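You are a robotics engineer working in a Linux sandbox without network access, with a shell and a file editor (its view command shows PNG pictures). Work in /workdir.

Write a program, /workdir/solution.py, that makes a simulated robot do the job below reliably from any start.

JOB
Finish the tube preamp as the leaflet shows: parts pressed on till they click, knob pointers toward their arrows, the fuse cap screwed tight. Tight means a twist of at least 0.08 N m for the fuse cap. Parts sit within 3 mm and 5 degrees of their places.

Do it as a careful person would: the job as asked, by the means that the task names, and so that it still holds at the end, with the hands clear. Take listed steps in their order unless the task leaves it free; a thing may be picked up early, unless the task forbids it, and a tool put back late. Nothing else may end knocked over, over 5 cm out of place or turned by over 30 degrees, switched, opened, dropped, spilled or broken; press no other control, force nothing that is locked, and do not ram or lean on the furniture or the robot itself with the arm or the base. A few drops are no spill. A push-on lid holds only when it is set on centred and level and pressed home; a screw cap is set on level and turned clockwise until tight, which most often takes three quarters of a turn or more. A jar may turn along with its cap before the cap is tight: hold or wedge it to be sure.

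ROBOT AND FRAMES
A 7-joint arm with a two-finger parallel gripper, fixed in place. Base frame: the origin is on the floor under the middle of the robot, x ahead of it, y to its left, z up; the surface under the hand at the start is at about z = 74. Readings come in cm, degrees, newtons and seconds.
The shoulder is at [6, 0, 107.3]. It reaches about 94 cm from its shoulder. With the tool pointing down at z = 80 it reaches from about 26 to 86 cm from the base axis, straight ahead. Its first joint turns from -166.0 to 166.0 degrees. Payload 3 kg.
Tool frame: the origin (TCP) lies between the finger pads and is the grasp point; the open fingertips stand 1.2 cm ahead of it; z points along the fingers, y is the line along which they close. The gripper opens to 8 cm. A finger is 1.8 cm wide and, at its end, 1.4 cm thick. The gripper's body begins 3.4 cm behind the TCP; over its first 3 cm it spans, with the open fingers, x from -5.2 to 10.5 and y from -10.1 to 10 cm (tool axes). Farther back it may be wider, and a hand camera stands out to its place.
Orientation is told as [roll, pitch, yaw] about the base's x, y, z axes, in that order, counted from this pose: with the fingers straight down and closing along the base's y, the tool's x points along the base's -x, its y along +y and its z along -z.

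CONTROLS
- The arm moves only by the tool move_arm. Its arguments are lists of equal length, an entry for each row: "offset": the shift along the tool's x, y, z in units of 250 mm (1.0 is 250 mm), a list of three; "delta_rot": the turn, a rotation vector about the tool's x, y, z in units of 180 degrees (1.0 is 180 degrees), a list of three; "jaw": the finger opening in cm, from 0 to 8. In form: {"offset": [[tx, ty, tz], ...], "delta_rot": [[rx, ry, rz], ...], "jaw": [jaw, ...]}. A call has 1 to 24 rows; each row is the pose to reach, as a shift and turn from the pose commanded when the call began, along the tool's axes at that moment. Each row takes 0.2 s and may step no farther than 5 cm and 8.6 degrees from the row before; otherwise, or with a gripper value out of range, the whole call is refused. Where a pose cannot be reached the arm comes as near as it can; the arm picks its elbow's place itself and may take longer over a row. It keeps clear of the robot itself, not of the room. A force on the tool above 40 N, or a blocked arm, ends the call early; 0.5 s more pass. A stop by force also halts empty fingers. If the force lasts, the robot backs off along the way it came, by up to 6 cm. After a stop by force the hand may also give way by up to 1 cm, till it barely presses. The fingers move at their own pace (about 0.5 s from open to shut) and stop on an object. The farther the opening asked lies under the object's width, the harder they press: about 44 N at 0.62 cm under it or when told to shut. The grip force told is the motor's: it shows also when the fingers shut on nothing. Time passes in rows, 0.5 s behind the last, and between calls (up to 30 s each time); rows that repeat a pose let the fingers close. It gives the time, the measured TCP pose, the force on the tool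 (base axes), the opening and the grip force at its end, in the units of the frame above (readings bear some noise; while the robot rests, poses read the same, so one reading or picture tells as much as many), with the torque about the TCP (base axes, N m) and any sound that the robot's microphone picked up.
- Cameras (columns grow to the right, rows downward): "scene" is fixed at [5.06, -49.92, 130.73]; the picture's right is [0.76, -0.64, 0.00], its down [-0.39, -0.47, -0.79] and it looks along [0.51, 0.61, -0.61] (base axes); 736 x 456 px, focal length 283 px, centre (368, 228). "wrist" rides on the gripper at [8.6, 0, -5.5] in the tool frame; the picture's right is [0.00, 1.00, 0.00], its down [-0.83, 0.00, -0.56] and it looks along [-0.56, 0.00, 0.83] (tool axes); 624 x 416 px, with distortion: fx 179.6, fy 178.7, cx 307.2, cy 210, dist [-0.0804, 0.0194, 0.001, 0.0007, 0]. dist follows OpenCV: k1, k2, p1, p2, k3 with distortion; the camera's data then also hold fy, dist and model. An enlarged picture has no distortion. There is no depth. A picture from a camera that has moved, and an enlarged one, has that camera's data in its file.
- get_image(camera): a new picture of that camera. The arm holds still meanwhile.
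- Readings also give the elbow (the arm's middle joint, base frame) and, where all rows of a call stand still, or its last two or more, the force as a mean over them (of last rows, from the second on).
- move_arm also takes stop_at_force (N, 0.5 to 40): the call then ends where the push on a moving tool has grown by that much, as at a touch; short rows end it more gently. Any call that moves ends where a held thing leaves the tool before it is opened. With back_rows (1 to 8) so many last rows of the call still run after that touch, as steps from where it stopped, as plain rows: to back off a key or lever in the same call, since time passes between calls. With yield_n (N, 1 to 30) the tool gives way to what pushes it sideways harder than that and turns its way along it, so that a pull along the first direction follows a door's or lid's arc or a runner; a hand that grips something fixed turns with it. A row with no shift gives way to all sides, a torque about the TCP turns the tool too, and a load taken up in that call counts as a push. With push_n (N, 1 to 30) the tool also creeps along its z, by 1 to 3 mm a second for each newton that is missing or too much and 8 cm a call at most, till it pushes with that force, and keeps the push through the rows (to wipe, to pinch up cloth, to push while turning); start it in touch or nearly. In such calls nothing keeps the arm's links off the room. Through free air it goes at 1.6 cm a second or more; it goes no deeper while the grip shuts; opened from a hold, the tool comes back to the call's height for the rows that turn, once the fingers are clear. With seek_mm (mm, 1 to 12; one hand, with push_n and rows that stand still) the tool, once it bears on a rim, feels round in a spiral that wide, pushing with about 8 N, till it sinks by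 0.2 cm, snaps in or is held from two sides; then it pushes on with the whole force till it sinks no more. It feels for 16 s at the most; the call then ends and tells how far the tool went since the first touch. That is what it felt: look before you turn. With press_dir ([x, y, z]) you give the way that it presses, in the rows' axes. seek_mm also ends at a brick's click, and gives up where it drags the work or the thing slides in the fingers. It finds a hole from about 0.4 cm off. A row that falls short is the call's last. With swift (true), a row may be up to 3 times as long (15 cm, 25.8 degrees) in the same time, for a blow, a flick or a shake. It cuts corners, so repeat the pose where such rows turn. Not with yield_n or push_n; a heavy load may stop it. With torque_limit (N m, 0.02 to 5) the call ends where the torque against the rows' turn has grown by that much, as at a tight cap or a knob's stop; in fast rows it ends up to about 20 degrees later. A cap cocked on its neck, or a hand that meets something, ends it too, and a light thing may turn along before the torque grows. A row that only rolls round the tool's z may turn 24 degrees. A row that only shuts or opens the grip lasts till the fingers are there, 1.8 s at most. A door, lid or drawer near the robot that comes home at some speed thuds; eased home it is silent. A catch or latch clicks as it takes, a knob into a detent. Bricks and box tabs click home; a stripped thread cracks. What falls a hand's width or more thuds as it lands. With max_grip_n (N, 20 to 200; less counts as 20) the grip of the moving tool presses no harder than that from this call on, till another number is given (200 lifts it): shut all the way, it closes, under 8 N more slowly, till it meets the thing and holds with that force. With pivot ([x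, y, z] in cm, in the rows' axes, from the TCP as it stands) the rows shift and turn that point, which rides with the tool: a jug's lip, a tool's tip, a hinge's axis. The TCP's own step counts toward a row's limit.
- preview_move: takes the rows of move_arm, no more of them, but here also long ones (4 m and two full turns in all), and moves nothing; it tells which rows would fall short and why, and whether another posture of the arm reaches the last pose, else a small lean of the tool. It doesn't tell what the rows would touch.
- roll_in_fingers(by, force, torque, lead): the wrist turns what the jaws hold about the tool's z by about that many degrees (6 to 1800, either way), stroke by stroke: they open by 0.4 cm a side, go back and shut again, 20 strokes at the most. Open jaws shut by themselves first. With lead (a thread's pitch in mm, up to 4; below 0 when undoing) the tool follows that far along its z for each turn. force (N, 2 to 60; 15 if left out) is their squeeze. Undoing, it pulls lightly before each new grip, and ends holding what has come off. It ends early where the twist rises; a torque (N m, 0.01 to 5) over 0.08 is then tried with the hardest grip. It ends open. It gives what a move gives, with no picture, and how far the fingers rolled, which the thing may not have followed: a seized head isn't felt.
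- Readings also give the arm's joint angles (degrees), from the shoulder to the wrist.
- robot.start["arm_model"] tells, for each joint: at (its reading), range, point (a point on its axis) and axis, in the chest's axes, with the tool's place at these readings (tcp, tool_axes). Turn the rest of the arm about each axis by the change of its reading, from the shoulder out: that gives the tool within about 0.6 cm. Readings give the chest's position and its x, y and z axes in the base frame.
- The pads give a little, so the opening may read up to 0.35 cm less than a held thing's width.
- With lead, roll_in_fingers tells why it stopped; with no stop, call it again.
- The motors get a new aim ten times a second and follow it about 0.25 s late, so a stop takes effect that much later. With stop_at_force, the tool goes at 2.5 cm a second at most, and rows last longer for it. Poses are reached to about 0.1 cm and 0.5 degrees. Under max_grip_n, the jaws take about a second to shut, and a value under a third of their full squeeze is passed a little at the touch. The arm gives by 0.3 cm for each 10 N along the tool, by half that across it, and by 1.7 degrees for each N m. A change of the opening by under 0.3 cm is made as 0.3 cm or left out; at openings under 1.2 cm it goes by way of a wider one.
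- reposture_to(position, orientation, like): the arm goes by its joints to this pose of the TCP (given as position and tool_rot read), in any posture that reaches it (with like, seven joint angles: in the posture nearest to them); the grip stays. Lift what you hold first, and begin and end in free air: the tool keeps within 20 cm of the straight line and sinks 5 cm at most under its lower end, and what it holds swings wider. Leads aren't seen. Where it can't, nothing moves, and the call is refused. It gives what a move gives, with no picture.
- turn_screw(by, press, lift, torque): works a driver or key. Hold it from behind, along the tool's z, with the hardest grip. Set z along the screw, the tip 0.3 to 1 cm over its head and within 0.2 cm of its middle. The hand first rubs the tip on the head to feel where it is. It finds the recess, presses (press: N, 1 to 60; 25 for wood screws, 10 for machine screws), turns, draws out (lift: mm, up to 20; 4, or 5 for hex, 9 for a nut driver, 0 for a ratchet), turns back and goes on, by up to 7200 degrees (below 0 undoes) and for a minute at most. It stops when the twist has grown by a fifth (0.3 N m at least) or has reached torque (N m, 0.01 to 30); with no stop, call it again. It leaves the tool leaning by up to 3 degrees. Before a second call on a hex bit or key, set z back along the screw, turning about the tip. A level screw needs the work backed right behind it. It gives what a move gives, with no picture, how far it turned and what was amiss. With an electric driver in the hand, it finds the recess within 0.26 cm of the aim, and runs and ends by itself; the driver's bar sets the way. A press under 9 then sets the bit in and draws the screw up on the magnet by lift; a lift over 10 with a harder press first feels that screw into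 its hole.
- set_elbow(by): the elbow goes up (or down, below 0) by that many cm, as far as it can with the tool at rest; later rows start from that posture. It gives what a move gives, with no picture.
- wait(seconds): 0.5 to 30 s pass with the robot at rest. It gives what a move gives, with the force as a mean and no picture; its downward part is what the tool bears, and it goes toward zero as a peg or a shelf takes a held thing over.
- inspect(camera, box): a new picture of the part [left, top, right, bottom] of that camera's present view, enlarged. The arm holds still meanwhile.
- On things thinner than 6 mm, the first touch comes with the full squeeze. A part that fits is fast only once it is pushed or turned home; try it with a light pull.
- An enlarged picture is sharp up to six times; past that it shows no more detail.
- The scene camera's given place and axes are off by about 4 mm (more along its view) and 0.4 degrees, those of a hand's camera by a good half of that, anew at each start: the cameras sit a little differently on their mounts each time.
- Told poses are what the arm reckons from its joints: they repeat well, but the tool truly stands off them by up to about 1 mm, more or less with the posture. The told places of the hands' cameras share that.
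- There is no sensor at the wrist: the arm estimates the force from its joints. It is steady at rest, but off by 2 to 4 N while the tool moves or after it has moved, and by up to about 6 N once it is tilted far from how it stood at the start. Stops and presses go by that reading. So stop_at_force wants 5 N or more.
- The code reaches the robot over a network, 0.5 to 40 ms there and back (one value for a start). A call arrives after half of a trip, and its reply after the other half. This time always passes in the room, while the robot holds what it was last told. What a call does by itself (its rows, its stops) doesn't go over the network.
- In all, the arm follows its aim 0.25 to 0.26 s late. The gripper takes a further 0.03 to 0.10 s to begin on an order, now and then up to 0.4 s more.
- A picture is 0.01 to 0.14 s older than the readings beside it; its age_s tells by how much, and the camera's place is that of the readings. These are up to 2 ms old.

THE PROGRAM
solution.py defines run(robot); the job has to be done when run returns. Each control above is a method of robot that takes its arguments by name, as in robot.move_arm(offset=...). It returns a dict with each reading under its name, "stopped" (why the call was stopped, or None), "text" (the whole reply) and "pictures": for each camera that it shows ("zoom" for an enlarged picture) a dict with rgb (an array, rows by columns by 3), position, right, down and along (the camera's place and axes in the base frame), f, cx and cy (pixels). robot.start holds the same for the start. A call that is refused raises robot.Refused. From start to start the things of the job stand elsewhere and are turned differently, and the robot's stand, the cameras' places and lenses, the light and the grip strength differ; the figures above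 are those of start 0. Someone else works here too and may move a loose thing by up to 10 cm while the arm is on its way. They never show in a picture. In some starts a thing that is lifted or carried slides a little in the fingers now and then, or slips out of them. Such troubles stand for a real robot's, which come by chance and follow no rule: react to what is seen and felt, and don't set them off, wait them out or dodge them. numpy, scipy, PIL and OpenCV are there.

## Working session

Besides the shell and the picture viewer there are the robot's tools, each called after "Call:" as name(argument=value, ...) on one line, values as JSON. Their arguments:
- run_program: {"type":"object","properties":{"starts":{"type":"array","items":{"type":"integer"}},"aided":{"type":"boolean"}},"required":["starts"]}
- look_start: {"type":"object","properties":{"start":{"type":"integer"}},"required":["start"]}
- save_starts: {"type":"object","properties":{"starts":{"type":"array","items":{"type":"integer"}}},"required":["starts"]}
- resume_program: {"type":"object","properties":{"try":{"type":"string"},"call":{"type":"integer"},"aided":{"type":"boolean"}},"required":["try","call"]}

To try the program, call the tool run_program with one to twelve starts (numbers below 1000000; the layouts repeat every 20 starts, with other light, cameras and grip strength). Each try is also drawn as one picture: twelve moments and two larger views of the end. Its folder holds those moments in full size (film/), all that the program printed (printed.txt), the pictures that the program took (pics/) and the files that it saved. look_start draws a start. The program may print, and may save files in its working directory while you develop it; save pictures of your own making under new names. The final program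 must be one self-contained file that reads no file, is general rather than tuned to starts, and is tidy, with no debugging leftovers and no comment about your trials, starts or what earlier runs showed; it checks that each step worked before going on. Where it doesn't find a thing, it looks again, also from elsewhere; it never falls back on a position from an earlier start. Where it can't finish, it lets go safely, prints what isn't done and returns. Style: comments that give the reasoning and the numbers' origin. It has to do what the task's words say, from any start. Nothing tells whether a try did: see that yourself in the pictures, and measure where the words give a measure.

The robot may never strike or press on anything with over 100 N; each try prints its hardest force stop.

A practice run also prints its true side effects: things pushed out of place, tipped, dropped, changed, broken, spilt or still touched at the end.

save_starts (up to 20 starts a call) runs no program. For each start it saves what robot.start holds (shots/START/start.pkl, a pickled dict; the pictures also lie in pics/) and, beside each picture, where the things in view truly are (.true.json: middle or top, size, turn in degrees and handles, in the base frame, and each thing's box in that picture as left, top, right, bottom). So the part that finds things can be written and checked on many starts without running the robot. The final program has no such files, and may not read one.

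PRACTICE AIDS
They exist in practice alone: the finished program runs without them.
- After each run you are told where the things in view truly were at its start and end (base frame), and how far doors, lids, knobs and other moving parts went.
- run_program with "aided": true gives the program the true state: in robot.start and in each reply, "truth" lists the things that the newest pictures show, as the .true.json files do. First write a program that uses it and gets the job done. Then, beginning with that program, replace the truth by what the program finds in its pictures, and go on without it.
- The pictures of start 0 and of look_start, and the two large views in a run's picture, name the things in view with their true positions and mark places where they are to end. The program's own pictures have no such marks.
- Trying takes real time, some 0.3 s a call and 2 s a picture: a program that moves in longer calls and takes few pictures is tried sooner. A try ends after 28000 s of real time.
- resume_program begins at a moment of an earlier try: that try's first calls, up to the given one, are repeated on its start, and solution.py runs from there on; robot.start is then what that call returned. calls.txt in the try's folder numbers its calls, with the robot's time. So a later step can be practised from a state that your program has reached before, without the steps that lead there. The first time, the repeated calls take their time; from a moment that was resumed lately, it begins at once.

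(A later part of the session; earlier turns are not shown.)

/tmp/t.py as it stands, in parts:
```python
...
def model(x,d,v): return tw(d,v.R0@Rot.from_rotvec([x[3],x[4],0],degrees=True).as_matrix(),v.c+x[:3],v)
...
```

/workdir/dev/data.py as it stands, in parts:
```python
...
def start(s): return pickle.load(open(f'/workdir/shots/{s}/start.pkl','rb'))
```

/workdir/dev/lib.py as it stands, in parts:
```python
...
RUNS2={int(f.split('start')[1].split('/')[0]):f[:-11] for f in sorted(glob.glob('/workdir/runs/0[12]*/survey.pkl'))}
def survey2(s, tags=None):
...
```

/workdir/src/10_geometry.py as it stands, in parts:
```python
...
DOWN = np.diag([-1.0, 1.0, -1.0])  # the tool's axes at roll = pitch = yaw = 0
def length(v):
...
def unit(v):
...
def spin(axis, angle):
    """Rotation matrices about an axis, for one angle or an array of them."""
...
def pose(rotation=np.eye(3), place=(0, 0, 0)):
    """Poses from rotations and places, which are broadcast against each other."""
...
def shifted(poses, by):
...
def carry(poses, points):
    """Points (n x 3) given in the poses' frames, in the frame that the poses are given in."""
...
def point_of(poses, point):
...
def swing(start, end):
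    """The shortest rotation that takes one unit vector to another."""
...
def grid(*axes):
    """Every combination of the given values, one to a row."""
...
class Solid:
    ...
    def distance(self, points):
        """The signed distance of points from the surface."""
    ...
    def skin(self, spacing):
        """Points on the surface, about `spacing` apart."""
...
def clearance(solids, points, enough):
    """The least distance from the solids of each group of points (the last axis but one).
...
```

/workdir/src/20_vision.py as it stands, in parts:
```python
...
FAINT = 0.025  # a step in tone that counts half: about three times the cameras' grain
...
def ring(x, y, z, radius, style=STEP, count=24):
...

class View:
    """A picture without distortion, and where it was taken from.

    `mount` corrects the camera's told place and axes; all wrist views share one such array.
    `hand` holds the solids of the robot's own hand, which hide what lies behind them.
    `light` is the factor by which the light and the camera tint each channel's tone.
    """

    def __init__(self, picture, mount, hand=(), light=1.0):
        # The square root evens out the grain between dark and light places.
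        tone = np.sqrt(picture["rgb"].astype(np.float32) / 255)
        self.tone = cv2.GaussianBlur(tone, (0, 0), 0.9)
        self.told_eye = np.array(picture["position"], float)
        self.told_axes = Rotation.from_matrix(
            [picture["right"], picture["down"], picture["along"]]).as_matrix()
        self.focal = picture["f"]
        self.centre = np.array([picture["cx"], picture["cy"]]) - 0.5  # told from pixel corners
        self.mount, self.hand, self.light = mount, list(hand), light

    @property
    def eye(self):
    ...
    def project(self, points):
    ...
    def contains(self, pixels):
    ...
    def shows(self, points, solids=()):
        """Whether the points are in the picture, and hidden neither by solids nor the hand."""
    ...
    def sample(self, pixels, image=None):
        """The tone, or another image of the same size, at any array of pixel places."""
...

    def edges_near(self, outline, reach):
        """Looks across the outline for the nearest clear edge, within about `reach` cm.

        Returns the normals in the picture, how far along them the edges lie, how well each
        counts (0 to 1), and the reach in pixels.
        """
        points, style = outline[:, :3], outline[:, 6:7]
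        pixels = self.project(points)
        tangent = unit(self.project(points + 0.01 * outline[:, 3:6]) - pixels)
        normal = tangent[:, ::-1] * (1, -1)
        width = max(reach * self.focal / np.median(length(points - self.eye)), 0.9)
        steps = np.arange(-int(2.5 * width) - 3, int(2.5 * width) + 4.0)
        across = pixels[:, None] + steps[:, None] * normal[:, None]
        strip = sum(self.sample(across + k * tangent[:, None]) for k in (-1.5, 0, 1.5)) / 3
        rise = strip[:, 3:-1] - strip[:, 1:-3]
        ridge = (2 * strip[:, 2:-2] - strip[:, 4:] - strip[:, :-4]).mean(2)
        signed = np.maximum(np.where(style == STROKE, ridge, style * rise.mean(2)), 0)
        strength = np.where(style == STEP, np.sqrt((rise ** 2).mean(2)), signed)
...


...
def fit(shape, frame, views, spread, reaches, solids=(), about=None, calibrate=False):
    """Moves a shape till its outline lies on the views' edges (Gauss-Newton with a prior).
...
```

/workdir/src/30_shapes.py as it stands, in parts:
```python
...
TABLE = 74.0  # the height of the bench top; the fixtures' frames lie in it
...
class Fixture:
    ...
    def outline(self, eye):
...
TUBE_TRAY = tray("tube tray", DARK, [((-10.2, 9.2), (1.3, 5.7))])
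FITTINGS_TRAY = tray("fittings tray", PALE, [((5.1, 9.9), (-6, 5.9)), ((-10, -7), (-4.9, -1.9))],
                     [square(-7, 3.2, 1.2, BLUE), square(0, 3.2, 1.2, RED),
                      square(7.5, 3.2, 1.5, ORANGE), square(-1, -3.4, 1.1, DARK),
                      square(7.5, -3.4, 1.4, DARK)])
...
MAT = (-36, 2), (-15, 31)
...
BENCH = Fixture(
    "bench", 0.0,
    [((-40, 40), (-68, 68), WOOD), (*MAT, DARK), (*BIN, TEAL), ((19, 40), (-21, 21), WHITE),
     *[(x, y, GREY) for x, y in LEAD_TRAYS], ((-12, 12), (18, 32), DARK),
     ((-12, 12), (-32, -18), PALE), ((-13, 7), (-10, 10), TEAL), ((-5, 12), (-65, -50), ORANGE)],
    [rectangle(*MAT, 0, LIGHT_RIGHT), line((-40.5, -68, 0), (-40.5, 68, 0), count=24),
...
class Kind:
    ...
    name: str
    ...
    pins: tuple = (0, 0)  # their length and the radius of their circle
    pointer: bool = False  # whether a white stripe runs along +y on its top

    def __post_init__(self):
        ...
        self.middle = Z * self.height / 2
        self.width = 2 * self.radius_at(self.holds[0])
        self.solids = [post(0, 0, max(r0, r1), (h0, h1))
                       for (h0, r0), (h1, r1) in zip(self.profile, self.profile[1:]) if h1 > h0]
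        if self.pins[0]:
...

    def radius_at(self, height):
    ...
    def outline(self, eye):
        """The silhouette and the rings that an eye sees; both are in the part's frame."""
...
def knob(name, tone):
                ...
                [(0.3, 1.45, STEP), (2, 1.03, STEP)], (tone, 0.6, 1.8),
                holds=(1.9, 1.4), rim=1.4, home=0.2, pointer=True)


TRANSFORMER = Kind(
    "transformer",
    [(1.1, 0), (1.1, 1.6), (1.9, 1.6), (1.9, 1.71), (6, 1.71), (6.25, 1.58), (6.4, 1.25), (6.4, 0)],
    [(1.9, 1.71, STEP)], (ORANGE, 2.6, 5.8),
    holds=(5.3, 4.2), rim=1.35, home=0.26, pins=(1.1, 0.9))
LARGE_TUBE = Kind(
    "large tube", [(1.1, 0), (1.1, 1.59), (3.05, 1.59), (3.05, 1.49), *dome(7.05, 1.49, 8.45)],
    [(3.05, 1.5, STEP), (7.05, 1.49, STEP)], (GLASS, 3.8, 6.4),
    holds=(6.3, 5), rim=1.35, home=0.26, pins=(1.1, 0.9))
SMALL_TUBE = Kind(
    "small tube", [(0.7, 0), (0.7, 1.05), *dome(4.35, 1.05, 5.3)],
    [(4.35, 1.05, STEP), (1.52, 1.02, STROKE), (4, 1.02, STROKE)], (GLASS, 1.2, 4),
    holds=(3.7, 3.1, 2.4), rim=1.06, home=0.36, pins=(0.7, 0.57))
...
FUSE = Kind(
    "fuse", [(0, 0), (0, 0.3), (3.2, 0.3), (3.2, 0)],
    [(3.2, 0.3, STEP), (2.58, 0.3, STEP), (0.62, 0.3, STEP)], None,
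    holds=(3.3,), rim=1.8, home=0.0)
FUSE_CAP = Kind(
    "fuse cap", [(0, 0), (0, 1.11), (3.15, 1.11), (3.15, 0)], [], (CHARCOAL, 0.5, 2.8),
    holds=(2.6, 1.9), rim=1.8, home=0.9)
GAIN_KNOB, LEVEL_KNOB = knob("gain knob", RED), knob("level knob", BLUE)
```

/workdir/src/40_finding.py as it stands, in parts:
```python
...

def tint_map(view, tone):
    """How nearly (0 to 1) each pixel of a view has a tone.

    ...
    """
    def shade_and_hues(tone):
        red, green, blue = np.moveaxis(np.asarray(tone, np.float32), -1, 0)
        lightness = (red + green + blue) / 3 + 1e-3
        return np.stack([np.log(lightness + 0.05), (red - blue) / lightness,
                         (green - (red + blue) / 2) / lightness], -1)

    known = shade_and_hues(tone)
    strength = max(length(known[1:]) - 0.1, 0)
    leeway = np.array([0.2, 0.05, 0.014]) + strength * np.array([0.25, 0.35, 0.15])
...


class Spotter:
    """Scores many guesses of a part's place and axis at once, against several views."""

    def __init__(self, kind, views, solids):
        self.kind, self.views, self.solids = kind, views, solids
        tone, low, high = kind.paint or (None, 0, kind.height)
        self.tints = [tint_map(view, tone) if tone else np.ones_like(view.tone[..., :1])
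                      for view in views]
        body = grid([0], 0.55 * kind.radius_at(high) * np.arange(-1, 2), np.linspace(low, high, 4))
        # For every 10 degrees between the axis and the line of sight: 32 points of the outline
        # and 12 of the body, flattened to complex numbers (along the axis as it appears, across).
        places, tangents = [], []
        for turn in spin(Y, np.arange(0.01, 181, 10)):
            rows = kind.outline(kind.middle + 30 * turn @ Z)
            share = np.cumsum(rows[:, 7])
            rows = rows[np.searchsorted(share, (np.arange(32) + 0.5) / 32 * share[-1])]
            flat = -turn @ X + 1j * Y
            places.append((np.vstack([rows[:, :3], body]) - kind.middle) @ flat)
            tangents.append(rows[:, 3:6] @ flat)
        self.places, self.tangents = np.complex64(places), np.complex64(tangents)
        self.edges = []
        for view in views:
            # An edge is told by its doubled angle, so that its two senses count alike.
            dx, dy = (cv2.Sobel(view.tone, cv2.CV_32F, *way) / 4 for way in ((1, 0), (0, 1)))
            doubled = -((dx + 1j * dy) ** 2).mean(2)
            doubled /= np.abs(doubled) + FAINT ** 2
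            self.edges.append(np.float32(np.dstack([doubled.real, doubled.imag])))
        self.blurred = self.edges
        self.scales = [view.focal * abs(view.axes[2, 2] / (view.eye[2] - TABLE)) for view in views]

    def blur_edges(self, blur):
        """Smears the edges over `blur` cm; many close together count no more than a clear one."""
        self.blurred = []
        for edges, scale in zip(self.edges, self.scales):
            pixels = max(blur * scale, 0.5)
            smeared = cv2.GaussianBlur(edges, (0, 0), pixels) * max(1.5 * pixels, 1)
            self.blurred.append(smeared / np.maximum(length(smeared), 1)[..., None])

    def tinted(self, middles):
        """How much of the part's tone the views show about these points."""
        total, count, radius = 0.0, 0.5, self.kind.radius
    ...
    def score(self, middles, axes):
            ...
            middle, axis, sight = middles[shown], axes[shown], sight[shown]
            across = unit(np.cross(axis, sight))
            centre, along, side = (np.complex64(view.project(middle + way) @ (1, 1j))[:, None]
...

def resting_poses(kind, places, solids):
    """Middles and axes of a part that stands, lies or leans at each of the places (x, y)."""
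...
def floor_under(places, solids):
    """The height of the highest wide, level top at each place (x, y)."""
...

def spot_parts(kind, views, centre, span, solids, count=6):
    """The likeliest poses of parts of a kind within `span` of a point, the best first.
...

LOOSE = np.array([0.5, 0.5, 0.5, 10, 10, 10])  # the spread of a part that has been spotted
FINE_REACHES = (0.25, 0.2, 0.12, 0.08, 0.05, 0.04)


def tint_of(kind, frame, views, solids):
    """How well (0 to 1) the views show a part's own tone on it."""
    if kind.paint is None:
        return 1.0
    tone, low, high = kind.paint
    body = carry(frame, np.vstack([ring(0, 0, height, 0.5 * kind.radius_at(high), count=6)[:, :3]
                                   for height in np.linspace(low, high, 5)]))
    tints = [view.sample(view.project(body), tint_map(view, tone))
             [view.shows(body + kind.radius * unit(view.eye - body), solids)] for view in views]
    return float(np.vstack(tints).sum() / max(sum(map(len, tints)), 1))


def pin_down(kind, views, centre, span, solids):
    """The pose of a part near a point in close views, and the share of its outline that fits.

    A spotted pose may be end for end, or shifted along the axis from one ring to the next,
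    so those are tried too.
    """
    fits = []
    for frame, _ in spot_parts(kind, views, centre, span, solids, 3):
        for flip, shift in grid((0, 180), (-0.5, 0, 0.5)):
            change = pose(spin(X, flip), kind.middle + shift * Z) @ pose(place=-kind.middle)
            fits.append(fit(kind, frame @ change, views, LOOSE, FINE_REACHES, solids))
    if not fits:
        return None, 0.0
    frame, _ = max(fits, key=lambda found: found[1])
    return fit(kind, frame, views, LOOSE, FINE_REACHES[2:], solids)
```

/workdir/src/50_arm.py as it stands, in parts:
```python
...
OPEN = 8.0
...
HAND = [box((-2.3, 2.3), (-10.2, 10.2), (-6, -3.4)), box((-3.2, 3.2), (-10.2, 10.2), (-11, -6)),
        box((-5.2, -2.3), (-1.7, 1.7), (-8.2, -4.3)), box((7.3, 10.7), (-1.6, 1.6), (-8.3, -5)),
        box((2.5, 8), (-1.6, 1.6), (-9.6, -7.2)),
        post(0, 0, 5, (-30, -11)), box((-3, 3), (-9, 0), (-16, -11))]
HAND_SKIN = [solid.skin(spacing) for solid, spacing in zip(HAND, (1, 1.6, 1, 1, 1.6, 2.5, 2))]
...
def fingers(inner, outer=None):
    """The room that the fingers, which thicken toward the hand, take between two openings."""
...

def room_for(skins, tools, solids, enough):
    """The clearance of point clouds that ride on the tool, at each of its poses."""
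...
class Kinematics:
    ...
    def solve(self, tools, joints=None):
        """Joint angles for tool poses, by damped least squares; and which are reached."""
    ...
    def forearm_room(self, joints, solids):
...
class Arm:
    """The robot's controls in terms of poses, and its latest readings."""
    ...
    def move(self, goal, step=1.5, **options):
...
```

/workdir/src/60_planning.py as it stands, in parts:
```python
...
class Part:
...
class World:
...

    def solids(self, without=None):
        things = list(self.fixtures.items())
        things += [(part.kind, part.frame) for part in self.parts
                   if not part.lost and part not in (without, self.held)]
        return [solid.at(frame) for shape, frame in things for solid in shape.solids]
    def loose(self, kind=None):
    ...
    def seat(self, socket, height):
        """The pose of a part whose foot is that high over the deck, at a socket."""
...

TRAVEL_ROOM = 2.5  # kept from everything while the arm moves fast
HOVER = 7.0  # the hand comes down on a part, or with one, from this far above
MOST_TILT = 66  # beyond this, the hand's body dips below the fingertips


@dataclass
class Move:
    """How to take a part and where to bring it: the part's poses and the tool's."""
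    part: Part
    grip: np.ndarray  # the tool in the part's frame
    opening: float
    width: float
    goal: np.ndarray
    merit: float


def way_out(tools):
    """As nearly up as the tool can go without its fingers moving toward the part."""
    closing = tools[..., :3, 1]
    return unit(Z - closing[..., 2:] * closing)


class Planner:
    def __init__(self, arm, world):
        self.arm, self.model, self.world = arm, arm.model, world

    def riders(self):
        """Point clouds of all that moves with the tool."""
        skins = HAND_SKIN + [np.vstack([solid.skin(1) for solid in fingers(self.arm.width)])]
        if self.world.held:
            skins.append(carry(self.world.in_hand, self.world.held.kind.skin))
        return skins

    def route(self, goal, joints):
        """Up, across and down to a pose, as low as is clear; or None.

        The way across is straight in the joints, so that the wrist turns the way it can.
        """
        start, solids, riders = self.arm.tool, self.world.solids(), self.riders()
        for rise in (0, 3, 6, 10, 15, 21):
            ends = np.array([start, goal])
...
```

```bash
cd /workdir; python3 - <<'E'
p='src/40_finding.py'; s=open(p).read()
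a=s.index("class Spotter"); b=s.index("def resting_poses")
s=s[:a]+'''class Spotter:
    """Scores many guesses of a part's place and axis at once, against several views."""

    def __init__(self, kind, views, solids, blur):
        self.kind, self.views, self.solids = kind, views, solids
        tone, low, high = kind.paint or (None, 0, kind.height)
        body = grid([0], 0.55 * kind.radius_at(high) * np.arange(-1, 2), np.linspace(low, high, 4))
        # For every 10 degrees between the axis and the line of sight: 32 points of the outline
        # and 12 of the body, flattened to complex numbers (along the axis as it appears, across).
        places, tangents = [], []
        for turn in spin(Y, np.arange(0.01, 181, 10)):
            rows = kind.outline(kind.middle + 30 * turn @ Z)
            share = np.cumsum(rows[:, 7])
            rows = rows[np.searchsorted(share, (np.arange(32) + 0.5) / 32 * share[-1])]
            flat = -turn @ X + 1j * Y
            places.append((np.vstack([rows[:, :3], body]) - kind.middle) @ flat)
            tangents.append(rows[:, 3:6] @ flat)
        self.places, self.tangents = np.complex64(places), np.complex64(tangents)
        self.edges, self.tints = [], []
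        for view in views:
            pixels = max(blur * view.focal * abs(view.axes[2, 2] / (view.eye[2] - TABLE)), 0.7)
            # An edge is told by its doubled angle, so that its two senses count alike.
            dx, dy = (cv2.Sobel(view.tone, cv2.CV_32F, *way) / 4 for way in ((1, 0), (0, 1)))
            doubled = -((dx + 1j * dy) ** 2).mean(2)
            doubled *= 1.5 * pixels / (np.abs(doubled) + FAINT ** 2)
            edges = cv2.GaussianBlur(np.float32(np.dstack([doubled.real, doubled.imag])), (0, 0), pixels)
            # Many edges close together count no more than a single clear one.
            self.edges.append(edges / np.maximum(length(edges), 1)[..., None])
            tint = view.tint(tone) if tone else np.ones_like(view.tone[..., :1])
            self.tints.append(cv2.GaussianBlur(tint, (0, 0), pixels)[..., None])

    def shown(self, view, middles):
        shown = view.contains(view.project(middles))
        fronts = middles[shown] + self.kind.radius * unit(view.eye - middles[shown])
        shown[shown] = view.shows(fronts, self.solids)
        return shown

    def tinted(self, middles):
        """How much of the part's tone the views show at these points."""
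        shown = [self.shown(view, middles) for view in self.views]
        tints = [view.sample(view.project(middles), tint)[:, 0]
                 for view, tint in zip(self.views, self.tints)]
        return np.multiply(shown, tints).sum(0) / (np.sum(shown, 0) + 0.5)

    def score(self, middles, axes):
        total, count = np.zeros(len(middles)), np.zeros(len(middles))
        for view, edges, tint in zip(self.views, self.edges, self.tints):
            shown = self.shown(view, middles)
            middle, axis, sight = middles[shown], axes[shown], unit(view.eye - middles[shown])
'''+s[s.index("            across = unit(np.cross(axis, sight))"):]
# tint map becomes a cached method of the view
a=s.index("def tint_map"); b=s.index("class Spotter"); s=s[:a]+s[b:]
a=s.index("def spot_parts")
s=s[:a]+'''LOOSE = np.array([0.5, 0.5, 0.5, 10, 10, 10])  # the spread of a part that has been spotted
FINE_REACHES = (0.2, 0.12, 0.08, 0.05, 0.04)


def tint_of(kind, frame, views, solids):
    """How well (0 to 1) the views show a part's own tone on it; a middling value if it has none."""
    if kind.paint is None:
        return 0.7
    tone, low, high = kind.paint
    body = carry(frame, np.vstack([ring(0, 0, height, 0.5 * kind.radius_at(high), count=6)[:, :3]
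                                   for height in np.linspace(low, high, 5)]))
    tints = [view.sample(view.project(body), view.tint(tone))
             [view.shows(body + kind.radius * unit(view.eye - body), solids)] for view in views]
    return float(np.vstack(tints).sum() / max(sum(map(len, tints)), 1))


def fit_part(kind, frame, views, solids, reaches=FINE_REACHES, spread=LOOSE):
    """Fits a part's outline; returns its pose and how sure (0 to 1) it is to be that part."""
    middle = point_of(frame, kind.middle)
    views = [view for view in views if view.contains(view.project(middle))]
    solids = [solid for solid in solids if solid.distance(middle) < 10]  # the views are steep
    if not views:
        return frame, 0.0
    frame, share = fit(kind, frame, views, spread, reaches, solids)
    return frame, share * min(0.5 + tint_of(kind, frame, views, solids), 1)


def spot_parts(kind, views, centre, span, solids, count, apart):
    """Poses of parts of a kind within `span` of a point, and how sure each is; the best first.

    Resting poses on a grid are scored against blurred edges, and `count` of the best, at least
    `apart` from each other or turned differently, are then fitted.
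    """
    step = min(0.5, kind.radius, span / 7)
    places = grid(*[np.arange(at - span, at + span, step) for at in centre[:2]])
    places = places[length(places - centre[:2]) < span]
    spotter = Spotter(kind, views, solids, 0.4 * step)
    floor = floor_under(places, solids)
    lying, standing = (np.c_[places, floor + up] for up in (kind.radius + 0.3, kind.height / 2))
    free = clearance(solids, lying[:, None], 1) > 0.3 * kind.radius
    places = places[free & (np.maximum(spotter.tinted(lying), spotter.tinted(standing)) > 0.1)]
    if len(places) == 0:
        return []
    middles, axes = resting_poses(kind, places, solids)
    chunks = np.array_split(np.arange(len(middles)), len(middles) // 20000 + 1)
    scores = np.concatenate([spotter.score(middles[chunk], axes[chunk]) for chunk in chunks])
    found, rest = [], np.argsort(-scores)
    while len(rest) and len(found) < count:
        middle, axis = middles[rest[0]], axes[rest[0]]
        frame = pose(swing(Z, axis), middle - axis * kind.height / 2)
        found.append(fit_part(kind, frame, views, solids, (0.25, 0.15, 0.1, 0.07)))
        rest = rest[(length(middles[rest] - middle) > apart) | (length(axes[rest] - axis) > apart / 2)]
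    return sorted(found, key=lambda spotted: -spotted[1])


def pin_down(kind, views, centre, span, solids):
    """The pose of a part near a point in close views, and how sure it is.

    A spotted pose may be end for end, or shifted along the axis from one ring to the next,
    so those are tried too.
    """
    fits = [(None, 0.0)]
    for frame, _ in spot_parts(kind, views, centre, span, solids, 30, 0.6)[:3]:
        for flip, shift in grid((0, 180), (-0.5, 0, 0.5)):
            change = pose(spin(X, flip), kind.middle + shift * Z) @ pose(place=-kind.middle)
            fits.append(fit_part(kind, frame @ change, views, solids))
    return max(fits, key=lambda found: found[1])
'''
open(p,'w').write(s)
p='src/20_vision.py'; s=open(p).read()
s=s.replace('''        self.mount, self.hand, self.light = mount, list(hand), light
''','''        self.mount, self.hand, self.light = mount, list(hand), light
        self.tints = {}
''')
s=s.replace('''    def edges_near(''','''    def tint(self, tone):
        """An image of how nearly (0 to 1) each pixel has a tone.

        Shade changes the lightness by a fifth or so, and the hues for each unit of it hardly at
        all: by what the grain leaves, and by a part of their own strength.
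        """
        if tone not in self.tints:
            known = shade_and_hues(tone)
            strength = max(length(known[1:]) - 0.1, 0)
            leeway = np.array([0.2, 0.05, 0.014]) + strength * np.array([0.25, 0.35, 0.15])
            seen = shade_and_hues(cv2.GaussianBlur(self.tone, (0, 0), 1.3) / self.light)
            miss = (((seen - known) / leeway) ** 2).sum(-1, keepdims=True)
            self.tints[tone] = np.float32(np.exp(-miss))
        return self.tints[tone]

    def edges_near(''')
s=s.replace('''class View:''','''def shade_and_hues(tone):
    red, green, blue = np.moveaxis(np.asarray(tone, np.float32), -1, 0)
    lightness = (red + green + blue) / 3 + 1e-3
    return np.stack([np.log(lightness + 0.05), (red - blue) / lightness,
                     (green - (red + blue) / 2) / lightness], -1)


class View:''')
open(p,'w').write(s)
E
cat > /tmp/t2.py <<'E'
exec(open('/workdir/dev/lib.py').read())
import multiprocessing as mp
cv2.setNumThreads(1)
K=SMALL_TUBE; GT=pickle.load(open('/workdir/dev/gt2.pkl','rb'))
def job(s):
    S=survey2(s,('scan',)); w=S['world']; sol=w.solids(); V=S['views']['scan']; t=time.time()
    found=spot_parts(K,V,w.fixtures[TUBE_TRAY][:3,3],26,sol,80,1.5); t1=time.time()-t
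    out=[]
    for F,sc in found:
        m=point_of(F,K.middle); d=[length(point_of(G,K.middle)-m) for G in GT[s]]; k=int(np.argmin(d))
        if all(length(m-o[3])>1.8 for o in out): out.append((sc,d[k],F[:3,2]@GT[s][k][:3,2],m))
    return s,out,t1
with mp.Pool(2) as p:
  for s,out,t1 in p.imap(job,list(RUNS2)):
    print(s,'%.0fs'%t1,' '.join(('[%.2f d%.1f a%.1f]'%o[:3] if o[1]<2 else '%.2f'%o[0]) for o in out[:8]))
E
OMP_NUM_THREADS=1 python3 /tmp/t6.py;  OMP_NUM_THREADS=1 python3 /tmp/t2.py
```

```text
1 t 0.65 t0.53 s1.9 | t 0.47 t0.67 s1.1 | t 0.52 t0.68 s2.0 | f 0.15 t0.08 s-1.4 | f 0.29 t0.44 s-0.3 1.1s
25 t 0.59 t0.74 s2.3 | t 0.55 t0.63 s1.9 | t 0.63 t0.62 s2.5 | f 0.28 t0.39 s-0.1 | f 0.35 t0.47 s-0.1 1.1s
27 t 0.58 t0.41 s-0.7 d0.1 a3 | t 0.62 t0.78 s0.4 | t 0.64 t0.72 s2.0 | f 0.20 t0.38 s-0.2 | f 0.24 t0.38 s-0.7 1.1s
28 t 0.61 t0.66 s0.8 | t 0.47 t0.75 s2.1 | t 0.55 t0.64 s1.5 | f 0.18 t0.35 s-0.3 | f 0.13 t0.07 s0.1 1.0s
20 t 0.63 t0.65 s2.2 | t 0.49 t0.68 s0.6 | t 0.63 t0.66 s1.9 | f 0.29 t0.46 s-0.3 | f 0.22 t0.27 s-0.1 1.0s
22 t 0.72 t0.45 s2.1 | t 0.64 t0.79 s1.3 | t 0.63 t0.76 s0.9 | f 0.38 t0.51 s0.1 | f 0.27 t0.39 s-0.1 1.0s
23 t 0.66 t0.69 s1.9 | t 0.49 t0.36 s-0.9 | t 0.51 t0.70 s0.7 | f 0.23 t0.45 s-0.1 | f 0.36 t0.57 s-0.3 1.0s
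24 t 0.72 t0.67 s1.5 | t 0.59 t0.72 s0.9 | t 0.53 t0.64 s2.0 | f 0.26 t0.38 s-0.4 | f 0.18 t0.29 s0.2 1.0s
26 t 0.58 t0.73 s1.8 | t 0.69 t0.71 s2.0 | t 0.56 t0.79 s2.0 | f 0.18 t0.47 s-0.4 | f 0.13 t0.10 s-0.0 1.1s
29 t 0.55 t0.65 s2.7 | t 0.43 t0.64 s1.1 | t 0.55 t0.66 s1.5 | f 0.31 t0.56 s-0.2 | f 0.29 t0.57 s0.0 1.0s
30 t 0.70 t0.73 s2.8 | t 0.55 t0.83 s2.8 | t 0.70 t0.73 s2.3 | f 0.36 t0.51 s-0.4 | f 0.42 t0.49 s-0.5 1.1s
31 t 0.65 t0.71 s1.8 | t 0.57 t0.72 s0.6 d0.1 a3 | t 0.62 t0.64 s2.1 | f 0.25 t0.17 s-0.2 | f 0.26 t0.17 s-0.4 1.0s
32 t 0.72 t0.60 s1.9 | t 0.47 t0.71 s0.5 | t 0.71 t0.84 s3.1 | f 0.31 t0.61 s-0.0 | f 0.16 t0.14 s-2.1 1.1s
33 t 0.46 t0.77 s0.5 | t 0.43 t0.45 s2.0 | t 0.45 t0.80 s0.6 | f 0.17 t0.33 s0.6 | f 0.22 t0.17 s-0.1 1.1s
35 t 0.63 t0.69 s2.4 | t 0.67 t0.66 s1.2 | t 0.63 t0.65 s1.9 | f 0.46 t0.45 s0.7 0.5s
36 t 0.66 t0.78 s2.2 | t 0.67 t0.72 s1.9 | t 0.61 t0.82 s2.8 | f 0.24 t0.55 s-0.1 | f 0.23 t0.46 s-1.3 0.9s
37 t 0.64 t0.59 s0.7 | t 0.55 t0.78 s0.5 | t 0.60 t0.49 s1.6 | f 0.22 t0.43 s-0.4 | f 0.21 t0.40 s-0.4 1.0s
38 t 0.52 t0.74 s2.1 | t 0.62 t0.84 s2.3 | t 0.62 t0.66 s1.0 | f 0.29 t0.42 s-0.1 | f 0.14 t0.17 s-0.6 1.1s
1 6s [0.44 d0.0 a1.0] [0.40 d0.7 a0.9] [0.33 d0.7 a0.9] 0.24 0.23 [0.22 d1.8 a-0.3] 0.21 0.20
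25 7s [0.47 d0.4 a-1.0] [0.44 d0.3 a1.0] [0.40 d0.3 a1.0] 0.32 0.31 0.29 0.27 0.25
27 7s [0.47 d0.2 a1.0] [0.39 d0.2 a1.0] [0.39 d0.5 a1.0] 0.25 0.23 0.22 0.22 0.21
28 6s [0.43 d0.7 a0.9] [0.34 d0.8 a0.9] [0.33 d0.3 a1.0] 0.29 0.22 0.22 0.22 0.18
20 7s [0.70 d0.1 a1.0] [0.48 d0.2 a1.0] [0.39 d0.1 a1.0] 0.27 0.27 0.27 0.22 0.20
22 8s [0.49 d0.2 a-1.0] [0.45 d0.7 a0.9] [0.38 d0.4 a1.0] 0.25 0.24 0.20 0.19 0.17
23 9s [0.63 d0.1 a1.0] [0.36 d0.3 a1.0] [0.36 d0.6 a-0.9] [0.31 d1.9 a0.1] 0.28 0.27 0.22 0.22
24 7s [0.54 d0.2 a-1.0] [0.45 d0.5 a0.9] [0.37 d0.8 a0.9] 0.27 0.25 0.24 0.24 0.24
26 7s [0.46 d0.2 a1.0] [0.35 d0.5 a0.9] 0.33 [0.32 d0.8 a-0.9] 0.25 0.21 0.21 0.20
29 7s [0.50 d0.1 a1.0] [0.48 d0.2 a1.0] 0.27 [0.27 d0.2 a1.0] 0.24 0.24 0.23 0.20
30 7s [0.69 d0.1 a1.0] [0.64 d0.1 a1.0] [0.64 d0.1 a1.0] 0.42 0.34 0.33 0.27 0.25
31 8s [0.53 d0.3 a1.0] [0.45 d0.2 a-1.0] [0.40 d0.6 a-1.0] 0.22 0.21 0.18 0.18 0.17
32 7s [0.71 d0.1 a1.0] [0.54 d0.1 a1.0] [0.35 d1.8 a0.2] [0.33 d0.7 a1.0] 0.31 [0.26 d1.8 a0.7] 0.25 0.24
33 7s [0.66 d0.3 a1.0] [0.56 d0.1 a1.0] [0.35 d0.0 a1.0] 0.33 0.27 0.25 0.22 0.21
35 6s [0.49 d0.7 a0.9] [0.45 d0.6 a0.9] [0.39 d0.6 a1.0] [0.28 d1.9 a0.0] 0.27 0.24 0.21 [0.19 d2.0 a-0.9]
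36 8s [0.65 d0.1 a1.0] [0.49 d0.5 a1.0] [0.34 d0.5 a-0.9] [0.26 d1.9 a0.9] 0.26 0.25 0.23 0.22
37 7s [0.44 d0.6 a-0.8] [0.42 d0.5 a0.9] [0.37 d0.3 a-1.0] 0.27 0.26 0.24 0.24 0.23
38 7s [0.40 d0.5 a-1.0] [0.36 d0.6 a-0.9] [0.34 d0.5 a1.0] 0.32 0.30 0.27 0.25 0.25
```

```bash
cd /workdir
cp /tmp/t2.py dev/test_scan.py; cp /tmp/t6.py dev/test_pin.py
sed -n '/^def insert/,/^def [a-z]/p;/^def press/,/^def [a-z]/p' dev/exphead.py | head -80; grep -n "^def \|^class " dev/exphead.py; sed -n '/^def run/,$p' runs/014_start3/solution.py | head -70
```

```text
5:def rot_of(rpy): return Rot.from_euler('xyz', rpy, degrees=True).as_matrix() @ DOWN
6:def rpy_of(R): return Rot.from_matrix(R @ DOWN).as_euler('xyz', degrees=True)
7:def spin(axis, deg): return Rot.from_rotvec(np.asarray(axis, float) * np.radians(np.asarray(deg, float))[..., None]).as_matrix()
8:def unit(v): return v / np.maximum(np.linalg.norm(v, axis=-1, keepdims=True), 1e-12)
9:def wrap(a): return (a + 180) % 360 - 180
10:class Kinematics:
60:class View:
81:def ring(c, r, kind=EDGE, n=24):
85:def line(a, b, kind=EDGE, n=12):
89:def moved(c, R, t):
91:def search(view, contour, reach, mount=None):
112:def fit(views, model, x, spread, reaches, mount_of=None, seen=None):
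130:def draw(view, c, mount=None, gain=0.7, scale=1):
135:def montage(ims, cols, name='/tmp/a.png'):
140:def sor(profile, marks, eye, n=28, occl=True):
167:def frame(axis):
169:def sor_world(profile,marks,R,t,view):
172:class A:
208:def brief(tag, r):
211:def dome(h,r,top): return [(h+(top-h)*np.sin(a),r*np.cos(a)) for a in np.radians([0,25,50,75])]+[(top,0)]
219:def chassis_shape():
228:class B(A):
def run(robot):
    np.set_printoptions(precision=2,suppress=True)
    a=B(robot); a.mount=np.zeros(6); a.jaw=0; p0=a.p+[0.03,.07,0]; R=a.R.copy(); print(p0)
    def peck(d,mm):
        a.to(p0+[d[0],d[1],-.1],R); a.to(p0+[d[0],d[1],-.1],R); s=a.p-p0; t=a.rep['time_s']
        a.rel(None,[0,0,-.7],4,hold=2); z=a.p[2]-p0[2]
        if z>-.6: a.rel(None,[0,0,0],3,push_n=8,seek_mm=mm)
        print(mm,s,round(z,2),'->',a.p-p0,a.rep['force'],round(a.rep['time_s']-t,1),(a.rep['stopped'] or '')[17:50],a.rep.get('heard'))
        a.rel(None,[0,0,p0[2]-a.p[2]],4)
    for mm,r in ((2,.15),(3,.22),(4,.3)):
      for ang in range(0,360,60):
        peck(r*np.array([np.cos(np.radians(ang)),np.sin(np.radians(ang))]),mm)
```

```bash
cd /workdir; sed -n '172,210p;228,300p' dev/exphead.py | cut -c1-220; cut -c1-200 runs/015_start3/printed.txt | head -20; cut -c1-250 runs/011_start3/printed.txt | tail -22
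```

```text
class A:
    def __init__(s, robot):
        s.r = robot; s.k = Kinematics(robot.start); s.take(robot.start); s.jaw = 8.0; s.tags=[]; s.truth={}
    def take(s, rep):
        s.rep = rep; s.p = np.array(rep['position'], float); s.R = rot_of(rep['tool_rot']); s.q=np.array(rep['joint angles'])
    def rows(s, P, Rs):
        for i in range(0, len(P), 24):
            off = (P[i:i+24]-s.p) @ s.R / 25; w = Rot.from_matrix(s.R.T @ Rs[i:i+24]).as_rotvec(degrees=True)/180
            s.take(s.r.move_arm(offset=off.tolist(), delta_rot=w.tolist(), jaw=[s.jaw]*len(off)))
            if s.rep['stopped']: print('STOP', s.rep['text'])
    def travel(s, p, R):
        q, ok = s.k.inverse(p, R)
        if not ok[0]: return False
        for n in range(1, 80):
            t = np.linspace(0,1,n+1)[:,None]
            P, Rs, _, _ = s.k.forward(s.q + t*(q[0]-s.q))
            P[:,2] = np.maximum(P[:,2], min(P[0,2],P[-1,2]))
            if np.linalg.norm(np.diff(P,axis=0),axis=1).max()<4.4 and Rot.from_matrix(Rs[:-1].transpose(0,2,1)@Rs[1:]).magnitude().max()<np.radians(7.2): break
        P[-1]=p; Rs[-1]=R
        for i in range(1,n+1,20): s.rows(P[i:i+20], Rs[i:i+20])
        return True
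    def camera_at(s, c, yaw, tilts=(0,10,20,30)):
        b = s.k.bearing(np.array(c))
        for t in tilts:
            R = spin(UP,b) @ spin([0,1,0],-t) @ spin(UP,yaw) @ DOWN
            if s.travel(np.array(c)-R@CAM, R): return True
        return False
    def zoom(s, P, half, tag):
        v = CAMR @ (s.R.T @ (np.array(P)-s.p) - CAM)
        x, y = v[:2]/v[2]; r2 = x*x+y*y; k = 1 - 0.0804*r2 + 0.0194*r2*r2
        u, w = 307.2 + 179.6*x*k, 210 + 178.7*y*k
        h = min(max(179.6 * half / v[2], 34.7),200)
        u=np.clip(u,1.5*h,624-1.5*h); w=np.clip(w,h,416-h)
        s.note(s.r.inspect(camera='wrist', box=[int(u - 1.5*h), int(w - h), int(u + 1.5*h), int(w + h)]),tag)
    def note(s, r, tag):
        s.tags.append((tag, s.p, s.R, s.q, r.get('truth')))
def brief(tag, r):
    extra=[l for l in r['text'].split('\n') if l.split(':')[0] not in ('time_s','position','tool_rot','force','ft_torque','gripper_width','grip_force','joint angles','elbow','chest position','chest axes',"joints allow a 
    print(' ',tag,r.get('time_s'),r.get('position'),'F',r.get('force'),'Tz',r.get('ft_torque',[0,0,0])[2],'w',r.get('gripper_width'),r.get('grip_force'),r['stopped'] or '',extra or '')
class B(A):
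    def zoomv(s,P,half):
        v = CAMR @ (s.R.T @ (np.array(P)-s.p) - CAM)
        x, y = v[:2]/v[2]; r2 = x*x+y*y; k = 1 - 0.0804*r2 + 0.0194*r2*r2
        u, w = 307.2 + 179.6*x*k, 210 + 178.7*y*k
        h = min(max(179.6 * half / v[2], 34.7),200)
        u=np.clip(u,1.5*h,624-1.5*h); w=np.clip(w,h,416-h)
        r=s.r.inspect(camera='wrist', box=[int(u - 1.5*h), int(w - h), int(u + 1.5*h), int(w + h)]); s.truth=r.get('truth')
        return View(r['pictures']['zoom'],s.mount)
    def rel(s,tag,d,n=1,rot=0,hold=0,**kw):
        off=[list(s.R.T@np.array(d,float)*(i+1)/n/25) for i in range(n)]; w=[[0,0,rot*(i+1)/n/180] for i in range(n)]
        s.take(s.r.move_arm(offset=off+off[-1:]*hold,delta_rot=w+w[-1:]*hold,jaw=[s.jaw]*(n+hold),**kw))
        if tag: brief(tag,s.rep)
    def to(s,p,R=None,tag=None,**kw):
        R=s.R if R is None else R; d=s.R.T@(p-s.p); w=Rot.from_matrix(s.R.T@R).as_rotvec(degrees=True); n=int(max(np.linalg.norm(d)/2,np.linalg.norm(w)/6))+1
        t=np.r_[np.arange(1,n+1)/n,1,1][:,None]
        s.take(s.r.move_arm(offset=(t*d/25).tolist(),delta_rot=(t*w/180).tolist(),jaw=[s.jaw]*len(t),**kw))
        if tag: brief(tag,s.rep); print('     err',(s.p-p).round(2))
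  relax 255.4 [57.82, 17.31, 81.0] F [-5.4, -3.4, 24.4] Tz 0.04 w 0.0 21.2  ['stops so far: 1, the hardest at 40 N']
  turn 257.5 [58.11, 17.72, 81.03] F [1.4, 3.7, 20.7] Tz 0.49 w 0.0 21.1  ['mean force: [1.57, 3.84, 20.53]', 'stops so far: 1, the hardest at 40 N']
[-0.4, -0.9, -44.9] []
  turn 259.7 [58.32, 17.92, 80.98] F [7.5, 12.0, 18.5] Tz -0.86 w 0.0 21.2  ['mean force: [7.2, 12.07, 18.32]', 'stops so far: 1, the hardest at 40 N']
[-1.2, -0.7, -7.2] []
  pull 261.5 [58.31, 17.9, 80.99] F [12.3, 12.9, 12.0] Tz -0.71 w 0.0 21.3  ['mean force: [12.14, 12.93, 11.97]', 'stops so far: 1, the hardest at 40 N']
[-1.0, -0.5, -6.8] []
  back 263.3 [58.31, 17.89, 80.99] F [8.0, 10.7, 19.5] Tz -0.68 w 0.0 20.5  ['mean force: [8.15, 10.74, 19.34]', 'stops so far: 1, the hardest at 40 N']
  open 265.3 [58.36, 18.0, 81.2] F [0.0, 1.9, 3.2] Tz 0.04 w 3.18 0.0  ['mean force: [-0.07, 1.62, 2.9]', 'heard: pop, pop', 'stops so far: 1, the hardest at 40 N']
  up 266.4 [57.73, 17.23, 84.9] F [-2.2, 0.3, 0.3] Tz -0.11 w 3.2 0.1  ['stops so far: 1, the hardest at 40 N']
[]
  roll 242.7 [50.81, 0.68, 82.98] F [-0.5, -0.5, 0.5] Tz 0.02 w 3.52 0.0  ['mean force: [-0.84, -0.22, 0.67]', 'stops so far: 3, the hardest at 44 N', 'fingers rolled: 400.0', 'strokes: 4']
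   foot [-0.02  0.08 80.13] [0.3, 0.2, -86.1]
[{'name': 'fuse cap', 'centre': [50.8, 0.6, 81.0], 'size': [2.3, 2.3, 3.2], 'yaw': -166.0, 'tilt': 0, 'foot_top_z': [79.4, 82.6]}]
  roll 277.5 [50.85, 0.61, 82.81] F [0.8, 1.6, 0.7] Tz 0.01 w 3.51 0.0 the twist at the wrist rose to the torque asked for ['mean force: [0.94, 1.64, 0.81]', 'stops so far: 3, the hardest at 44 N', 'fingers rolled: 357.0', 'strokes: 4', 'stopped: the
   foot [ 0.03 -0.03 79.96] [0.2, -0.5, -48.6]
[{'name': 'fuse cap', 'centre': [50.8, 0.6, 80.9], 'size': [2.3, 2.3, 3.2], 'yaw': 177.0, 'tilt': 0, 'foot_top_z': [79.3, 82.5]}]
  open 278.7 [50.85, 0.61, 82.81] F [0.9, 1.7, 0.8] Tz 0.01 w 3.21 0.1  ['mean force: [0.86, 1.66, 0.84]', 'stops so far: 3, the hardest at 44 N']
  truth [([50.8, 0.6, 80.9], 177.0, 0, [79.3, 82.5])] [50.82  0.62 82.2 ]
gain knob
  moved [0. 0.]
  fit [-0.04  0.07 -0.04] 0.7725526260554614 0.7817422214808168
  grip 289.8 [64.25, -13.06, 76.45] F [-1.7, -1.7, -0.7] Tz 0.02 w 2.07 36.8  ['mean force: [-1.68, -1.61, -0.58]', 'stops so far: 3, the hardest at 44 N']
  push8 300.8 [51.43, 18.63, 81.15] F [-1.8, 0.2, 1.4] Tz 0.12 w 2.07 36.6  ['mean force: [-0.84, -0.12, 0.76]', 'stops so far: 3, the hardest at 44 N']
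   foot [-0.06  0.01 79.16] [-0.3, 0.0, 15.0]
  push14 302.9 [51.52, 18.67, 81.07] F [-2.7, 1.1, 13.9] Tz 0.02 w 2.07 37.1  ['mean force: [-3.09, 0.17, 12.79]', 'stops so far: 3, the hardest at 44 N']
   foot [ 0.04  0.05 79.08] [-0.2, -0.2, 15.0]
  push18 305.1 [51.52, 18.67, 81.05] F [-4.4, 0.3, 18.5] Tz 0.02 w 2.07 37.1  ['mean force: [-4.27, 0.4, 17.84]', 'stops so far: 3, the hardest at 44 N']
   foot [ 0.04  0.05 79.06] [-0.2, -0.2, 15.0]
  push22 307.2 [51.49, 18.65, 80.95] F [-5.7, -0.3, 20.9] Tz 0.08 w 2.07 36.7  ['mean force: [-5.48, -0.13, 20.36]', 'heard: snap', 'stops so far: 3, the hardest at 44 N']
   foot [ 0.01  0.03 78.96] [-0.1, -0.3, 15.0]
  open 309.0 [51.49, 18.64, 80.95] F [-0.1, 1.0, -0.4] Tz 0.09 w 3.07 0.0  ['mean force: [-0.1, 0.96, -0.32]', 'stops so far: 3, the hardest at 44 N']
  truth [([51.5, 18.6, 80.0], -74.0, 0, [79.0, 81.0])] [51.49 18.64 80.6 ]
```

```bash
cd /workdir; python3 - <<'E'
p='src/60_planning.py'; s=open(p).read()
a=s.index("TRAVEL_ROOM ="); b=s.index("class Planner")
s=s[:a]+'''TRAVEL_ROOM = 2.5  # kept from everything while the arm moves fast
FINGER_ROOM, HAND_ROOM = 0.1, 0.5  # the least that is kept at a grip; fits are good to about 0.1
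HOVER = 7.0  # the hand comes down on a part, or with one, from this far above
MOST_TILT = 66  # beyond this, the hand's body dips below the fingertips


@dataclass
class Grip:
    pose: np.ndarray  # the tool in the part's frame
    width: float  # of the part between the fingers
    opening: float
    lean: float  # between the fingers and the part's axis; 0 is from its top
    merit: float
    family: tuple  # alike for grips that differ only by a turn about the part's axis


@dataclass
class Move:
    """How to take a part, and the pose that it is to be brought to."""
    part: Part
    grip: Grip
    goal: np.ndarray
    merit: float


def grips_on(kind):
    """The ways to take a part: across its body at any lean, or from end to end."""
    turns = spin(Z, np.arange(0, 360, 15))
    leans = np.array([10, 20, 30, 42, 52, 62, 75, 90, 105, 120, 138])
    # The fingertips stand 1.2 ahead of the grasp point, so a lying part is taken short of it.
    shorts = sorted({0.15, 0.4, 0.65, max(0.65, 1.3 - kind.radius)})
    ways = [(spin(Y, lean), hold, 2 * kind.radius_at(kind.holds[0] - 0.2), short, -0.25 * rank)
            for rank, hold in enumerate(kind.holds) for lean in np.r_[0, leans, -leans]
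            for short in (shorts if abs(lean) > 30 else [0])]
    ways += [(spin(X, side), kind.height / 2, kind.height, short, -1.0)
             for side in (90, -90) for short in shorts if kind.height < OPEN - 1.4]
    grips = []
    for index, (rotation, hold, width, short, merit) in enumerate(ways):
        tool = pose(rotation @ DOWN, hold * Z + short * rotation @ Z)
        lean = np.degrees(np.arccos(rotation[2, 2]))
        for gap in (1.4, 0.6):
            opening = max(width, 2 * kind.radius) + gap
            grips += [Grip(turned, width, opening, lean, merit - short / 2 + gap / 2, (index, gap))
                      for turned in pose(turns) @ tool]
    return grips


def way_out(tools):
    """As nearly up as the tool can go without its fingers moving toward the part."""
    closing = tools[..., :3, 1]
    return unit(Z - closing[..., 2:] * closing)


def tilt_of(tools):
    return np.degrees(np.arccos(np.clip(-tools[..., 2, 2], -1, 1)))


'''+s[b:]
s+='''
    def judge(self, tools, grip, solids):
        """The merit of tool poses for closing or opening a grip; -inf where that can't be done."""
        merit = np.full(len(tools), -np.inf)
        left = np.flatnonzero(tilt_of(tools) < MOST_TILT)
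        for skins, least, enough in ((finger_skins(grip.width, grip.opening), FINGER_ROOM, 0.7),
                                     (HAND_SKIN, HAND_ROOM, 2)):
            for up in (0, 4, 0.6):  # the last tells the room beside the fingers, not under them
                raised = shifted(tools[left], up * way_out(tools[left]))
                room = room_for(skins, raised, solids, enough)
                left, room = left[room >= least], room[room >= least]
            merit[left] = np.maximum(merit[left], 0) + 1.5 * room / enough
        good = np.zeros(len(tools), bool)
        if len(left):
            joints, reached = self.model.solve(tools[left])
            ease = self.model.ease(joints)
            good[left] = reached & (ease > 1) & (self.model.forearm_room(joints, solids) > 0)
            merit[left] += np.minimum(ease, 30) / 40 - tilt_of(tools[left]) / 100
        return np.where(good, merit, -np.inf)

    def free_places(self, part):
        """Places on the mat with room around them, at a handy distance from the shoulder."""
        bench = self.world.fixtures[BENCH]
        places = carry(bench, grid(*[np.arange(low + 4, high - 3, 2.5) for low, high in MAT], [0]))
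        room = clearance(self.world.solids(part)[1:], places[:, None] + Z, 9)  # not the bench top
        away = length((places - self.model.shoulder)[:, :2])
        chosen = []
        for index in np.argsort(np.abs(away - 50) / 10 - room):
            if room[index] > 4.5 and all(length(places[index] - other) > 6 for other in chosen):
                chosen.append(places[index])
        return np.array(chosen[:12]).reshape(-1, 3)

    def rests(self, part, grip, upright):
        """Poses of a held part that stands, or lies, at the free places."""
        rotation = DOWN @ grip.pose[:3, :3].T  # under a tool that points straight down
        axis = rotation[:, 2]
        if upright:
            rotation = swing(axis, Z) @ rotation
        elif grip.lean > 20:
            # A part that tapers lies with its thin end down by as much.
            rotation = swing(axis, unit(unit(axis * (1, 1, 0)) - part.kind.taper * Z)) @ rotation
        else:
            return np.zeros((0, 4, 4))
        places = self.free_places(part) - Z * (part.kind.skin @ rotation[2]).min()
        turned = spin(Z, np.arange(0, 360, 20)) @ rotation
        return pose(turned, places[:, None]).reshape(-1, 4, 4)

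    def seats(self, part, socket):
        """Poses of a part at home in a socket; a knob's pointer has to face the back."""
        turns = spin(Z, [0] if part.kind.pointer else np.arange(0, 360, 10))
        return self.world.seat(socket, part.kind.home) @ pose(turns)

    def best_goal(self, part, grip, goals):
        if len(goals) == 0:
            return Move(part, grip, None, -np.inf)
        merits = self.judge(goals @ grip.pose, grip, self.world.solids(part))
        return Move(part, grip, goals[merits.argmax()], merits.max())

    def takings(self, part, ignored=()):
        """The grips that can be had on a part where it is, with their merits; the best first."""
        solids = [solid for solid in self.world.solids(part, *ignored)
                  if solid.distance(part.middle) < 50]
        grips, batches, found = grips_on(part.kind), {}, []
        for grip in grips:
            if room_in_hand(part.kind, grip):
                batches.setdefault((grip.width, grip.opening), []).append(grip)
        for batch in batches.values():
            merits = self.judge(part.frame @ [grip.pose for grip in batch], batch[0], solids)
            found += [(merit + grip.merit, grip) for merit, grip in zip(merits, batch)
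                      if merit > -np.inf]
        return sorted(found, key=lambda taking: -taking[0])

    def best_move(self, part, takings, goals_for):
        """The best pair of a grip and a goal, or None. The tighter of the two ends counts most."""
        moves, placings = [], {}
        for merit, grip in takings:
            key = id(grip) if part.kind.pointer else grip.family
            if key in placings or len(moves) == 12:
                continue
            placings[key] = move = self.best_goal(part, grip, goals_for(grip))
            if move.merit > -np.inf:
                moves.append(Move(part, grip, move.goal, merit + move.merit))
        return max(moves, key=lambda move: move.merit, default=None)
'''
s=s.replace('''    def solids(self, without=None):''','''    def solids(self, *without):''').replace("part not in (without, self.held)","part not in (*without, self.held)")
s=s.replace('''def way_out(tools)''','''def room_in_hand(kind, grip):
    """Whether the part stays clear of the hand's body, which begins 3.4 behind the grasp point."""
    return (((kind.skin - grip.pose[:3, 3]) @ grip.pose[:3, 2]).min() > -3.1
            or clearance(HAND[:3], carry(np.linalg.inv(grip.pose), kind.skin), 1) > 0.3)


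def way_out(tools)''')
open(p,'w').write(s)
p='src/50_arm.py'; s=open(p).read()
s=s.replace('''def room_for(''','''def finger_skins(inner, outer):
    return [solid.skin(spacing) for solid, spacing in
            zip(fingers(inner, outer), (0.36, 0.36, 0.7, 0.7, 0.9, 0.9))]


def room_for(''')
open(p,'w').write(s)
p='src/30_shapes.py'; s=open(p).read()
s=s.replace("    pointer: bool = False","    taper: float = 0.0  # how much its axis slopes when it lies on its side\n    pointer: bool = False")
s=s.replace("home=0.2, pointer=True","home=0.2, taper=0.25, pointer=True")
s=s.replace("        self.width = 2 * self.radius_at(self.holds[0])\n","")
s=s.replace("holds=(3.3,)","holds=(3.3, 2.6)")
open(p,'w').write(s)
E
cat > dev/test_plan.py <<'E'
exec(open('/workdir/dev/lib.py').read())
import multiprocessing as mp
GT=pickle.load(open('/workdir/dev/gt2.pkl','rb'))
class R: pass
def setup(s):
    S=survey2(s,('none',)); w=S['world']; r=R(); r.start=data.start(s%20); arm=Arm(r)
    w.parts+=[Part(SMALL_TUBE,F) for F in GT[s]]
    T=w.fixtures[FITTINGS_TRAY]
    for K,at in ((TRANSFORMER,(7.5,3.2,.8)),(LARGE_TUBE,(7.5,-3.4,.8)),(GAIN_KNOB,(0,3.2,.5)),(LEVEL_KNOB,(-7,3.2,.5)),(FUSE_CAP,(-1,-3.4,.5)),(FUSE,(-8.5,-3.4,.5))):
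        w.parts.append(Part(K,T@pose(spin(Z,-90),at)))
    return w,Planner(arm,w)
def desc(P,m):
    if m is None: return '-'
    g=m.grip; t=m.part.frame@g.pose; sol=P.world.solids(m.part)
    return '%s%.0f tilt%.0f gap%.1f f%.2f h%.1f m%.1f'%('E' if g.width>4 else 'S',g.lean,tilt_of(t),g.family[1],room_for(finger_skins(g.width,g.opening),shifted(t,.6*way_out(t))[None],sol,1)[0],room_for(HAND_SKIN,t[None],sol,2)[0],m.merit)
def job(s):
    w,P=setup(s); out=[]; t=time.time()
    for p in w.loose(SMALL_TUBE):
        if p.upright: out.append('upright'); continue
        T=P.takings(p)
        m=P.best_move(p,T,lambda g:P.rests(p,g,True)); o='stand '+desc(P,m)
        if m is None or m.merit<5.5:
            o+=' ; lay '+desc(P,P.best_move(p,T,lambda g:P.rests(p,g,False)))
            T=P.takings(p,[q for q in w.parts if q is not p]); o+=' ; alone %d/%d'%(sum(g.lean<65 for _,g in T),len(T))
        out.append(o)
    return s,out,time.time()-t
if __name__=='__main__':
  with mp.Pool(2) as pl:
    for s,o,t in pl.imap(job,[int(a) for a in sys.argv[1:]] or list(RUNS2)): print(s,'%.0fs'%t,'\n   '.join(['']+o))
E
OMP_NUM_THREADS=1 python3 dev/test_plan.py 1 31
```

```text
1 5s 
   stand - ; lay S90 tilt3 gap1.4 f0.91 h1.8 m7.7 ; alone 0/39
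   stand - ; lay E90 tilt18 gap1.4 f0.73 h1.2 m6.6 ; alone 0/4
   stand - ; lay - ; alone 0/0
31 2s 
   stand - ; lay - ; alone 0/24
   stand - ; lay - ; alone 0/0
   stand - ; lay - ; alone 0/2
```

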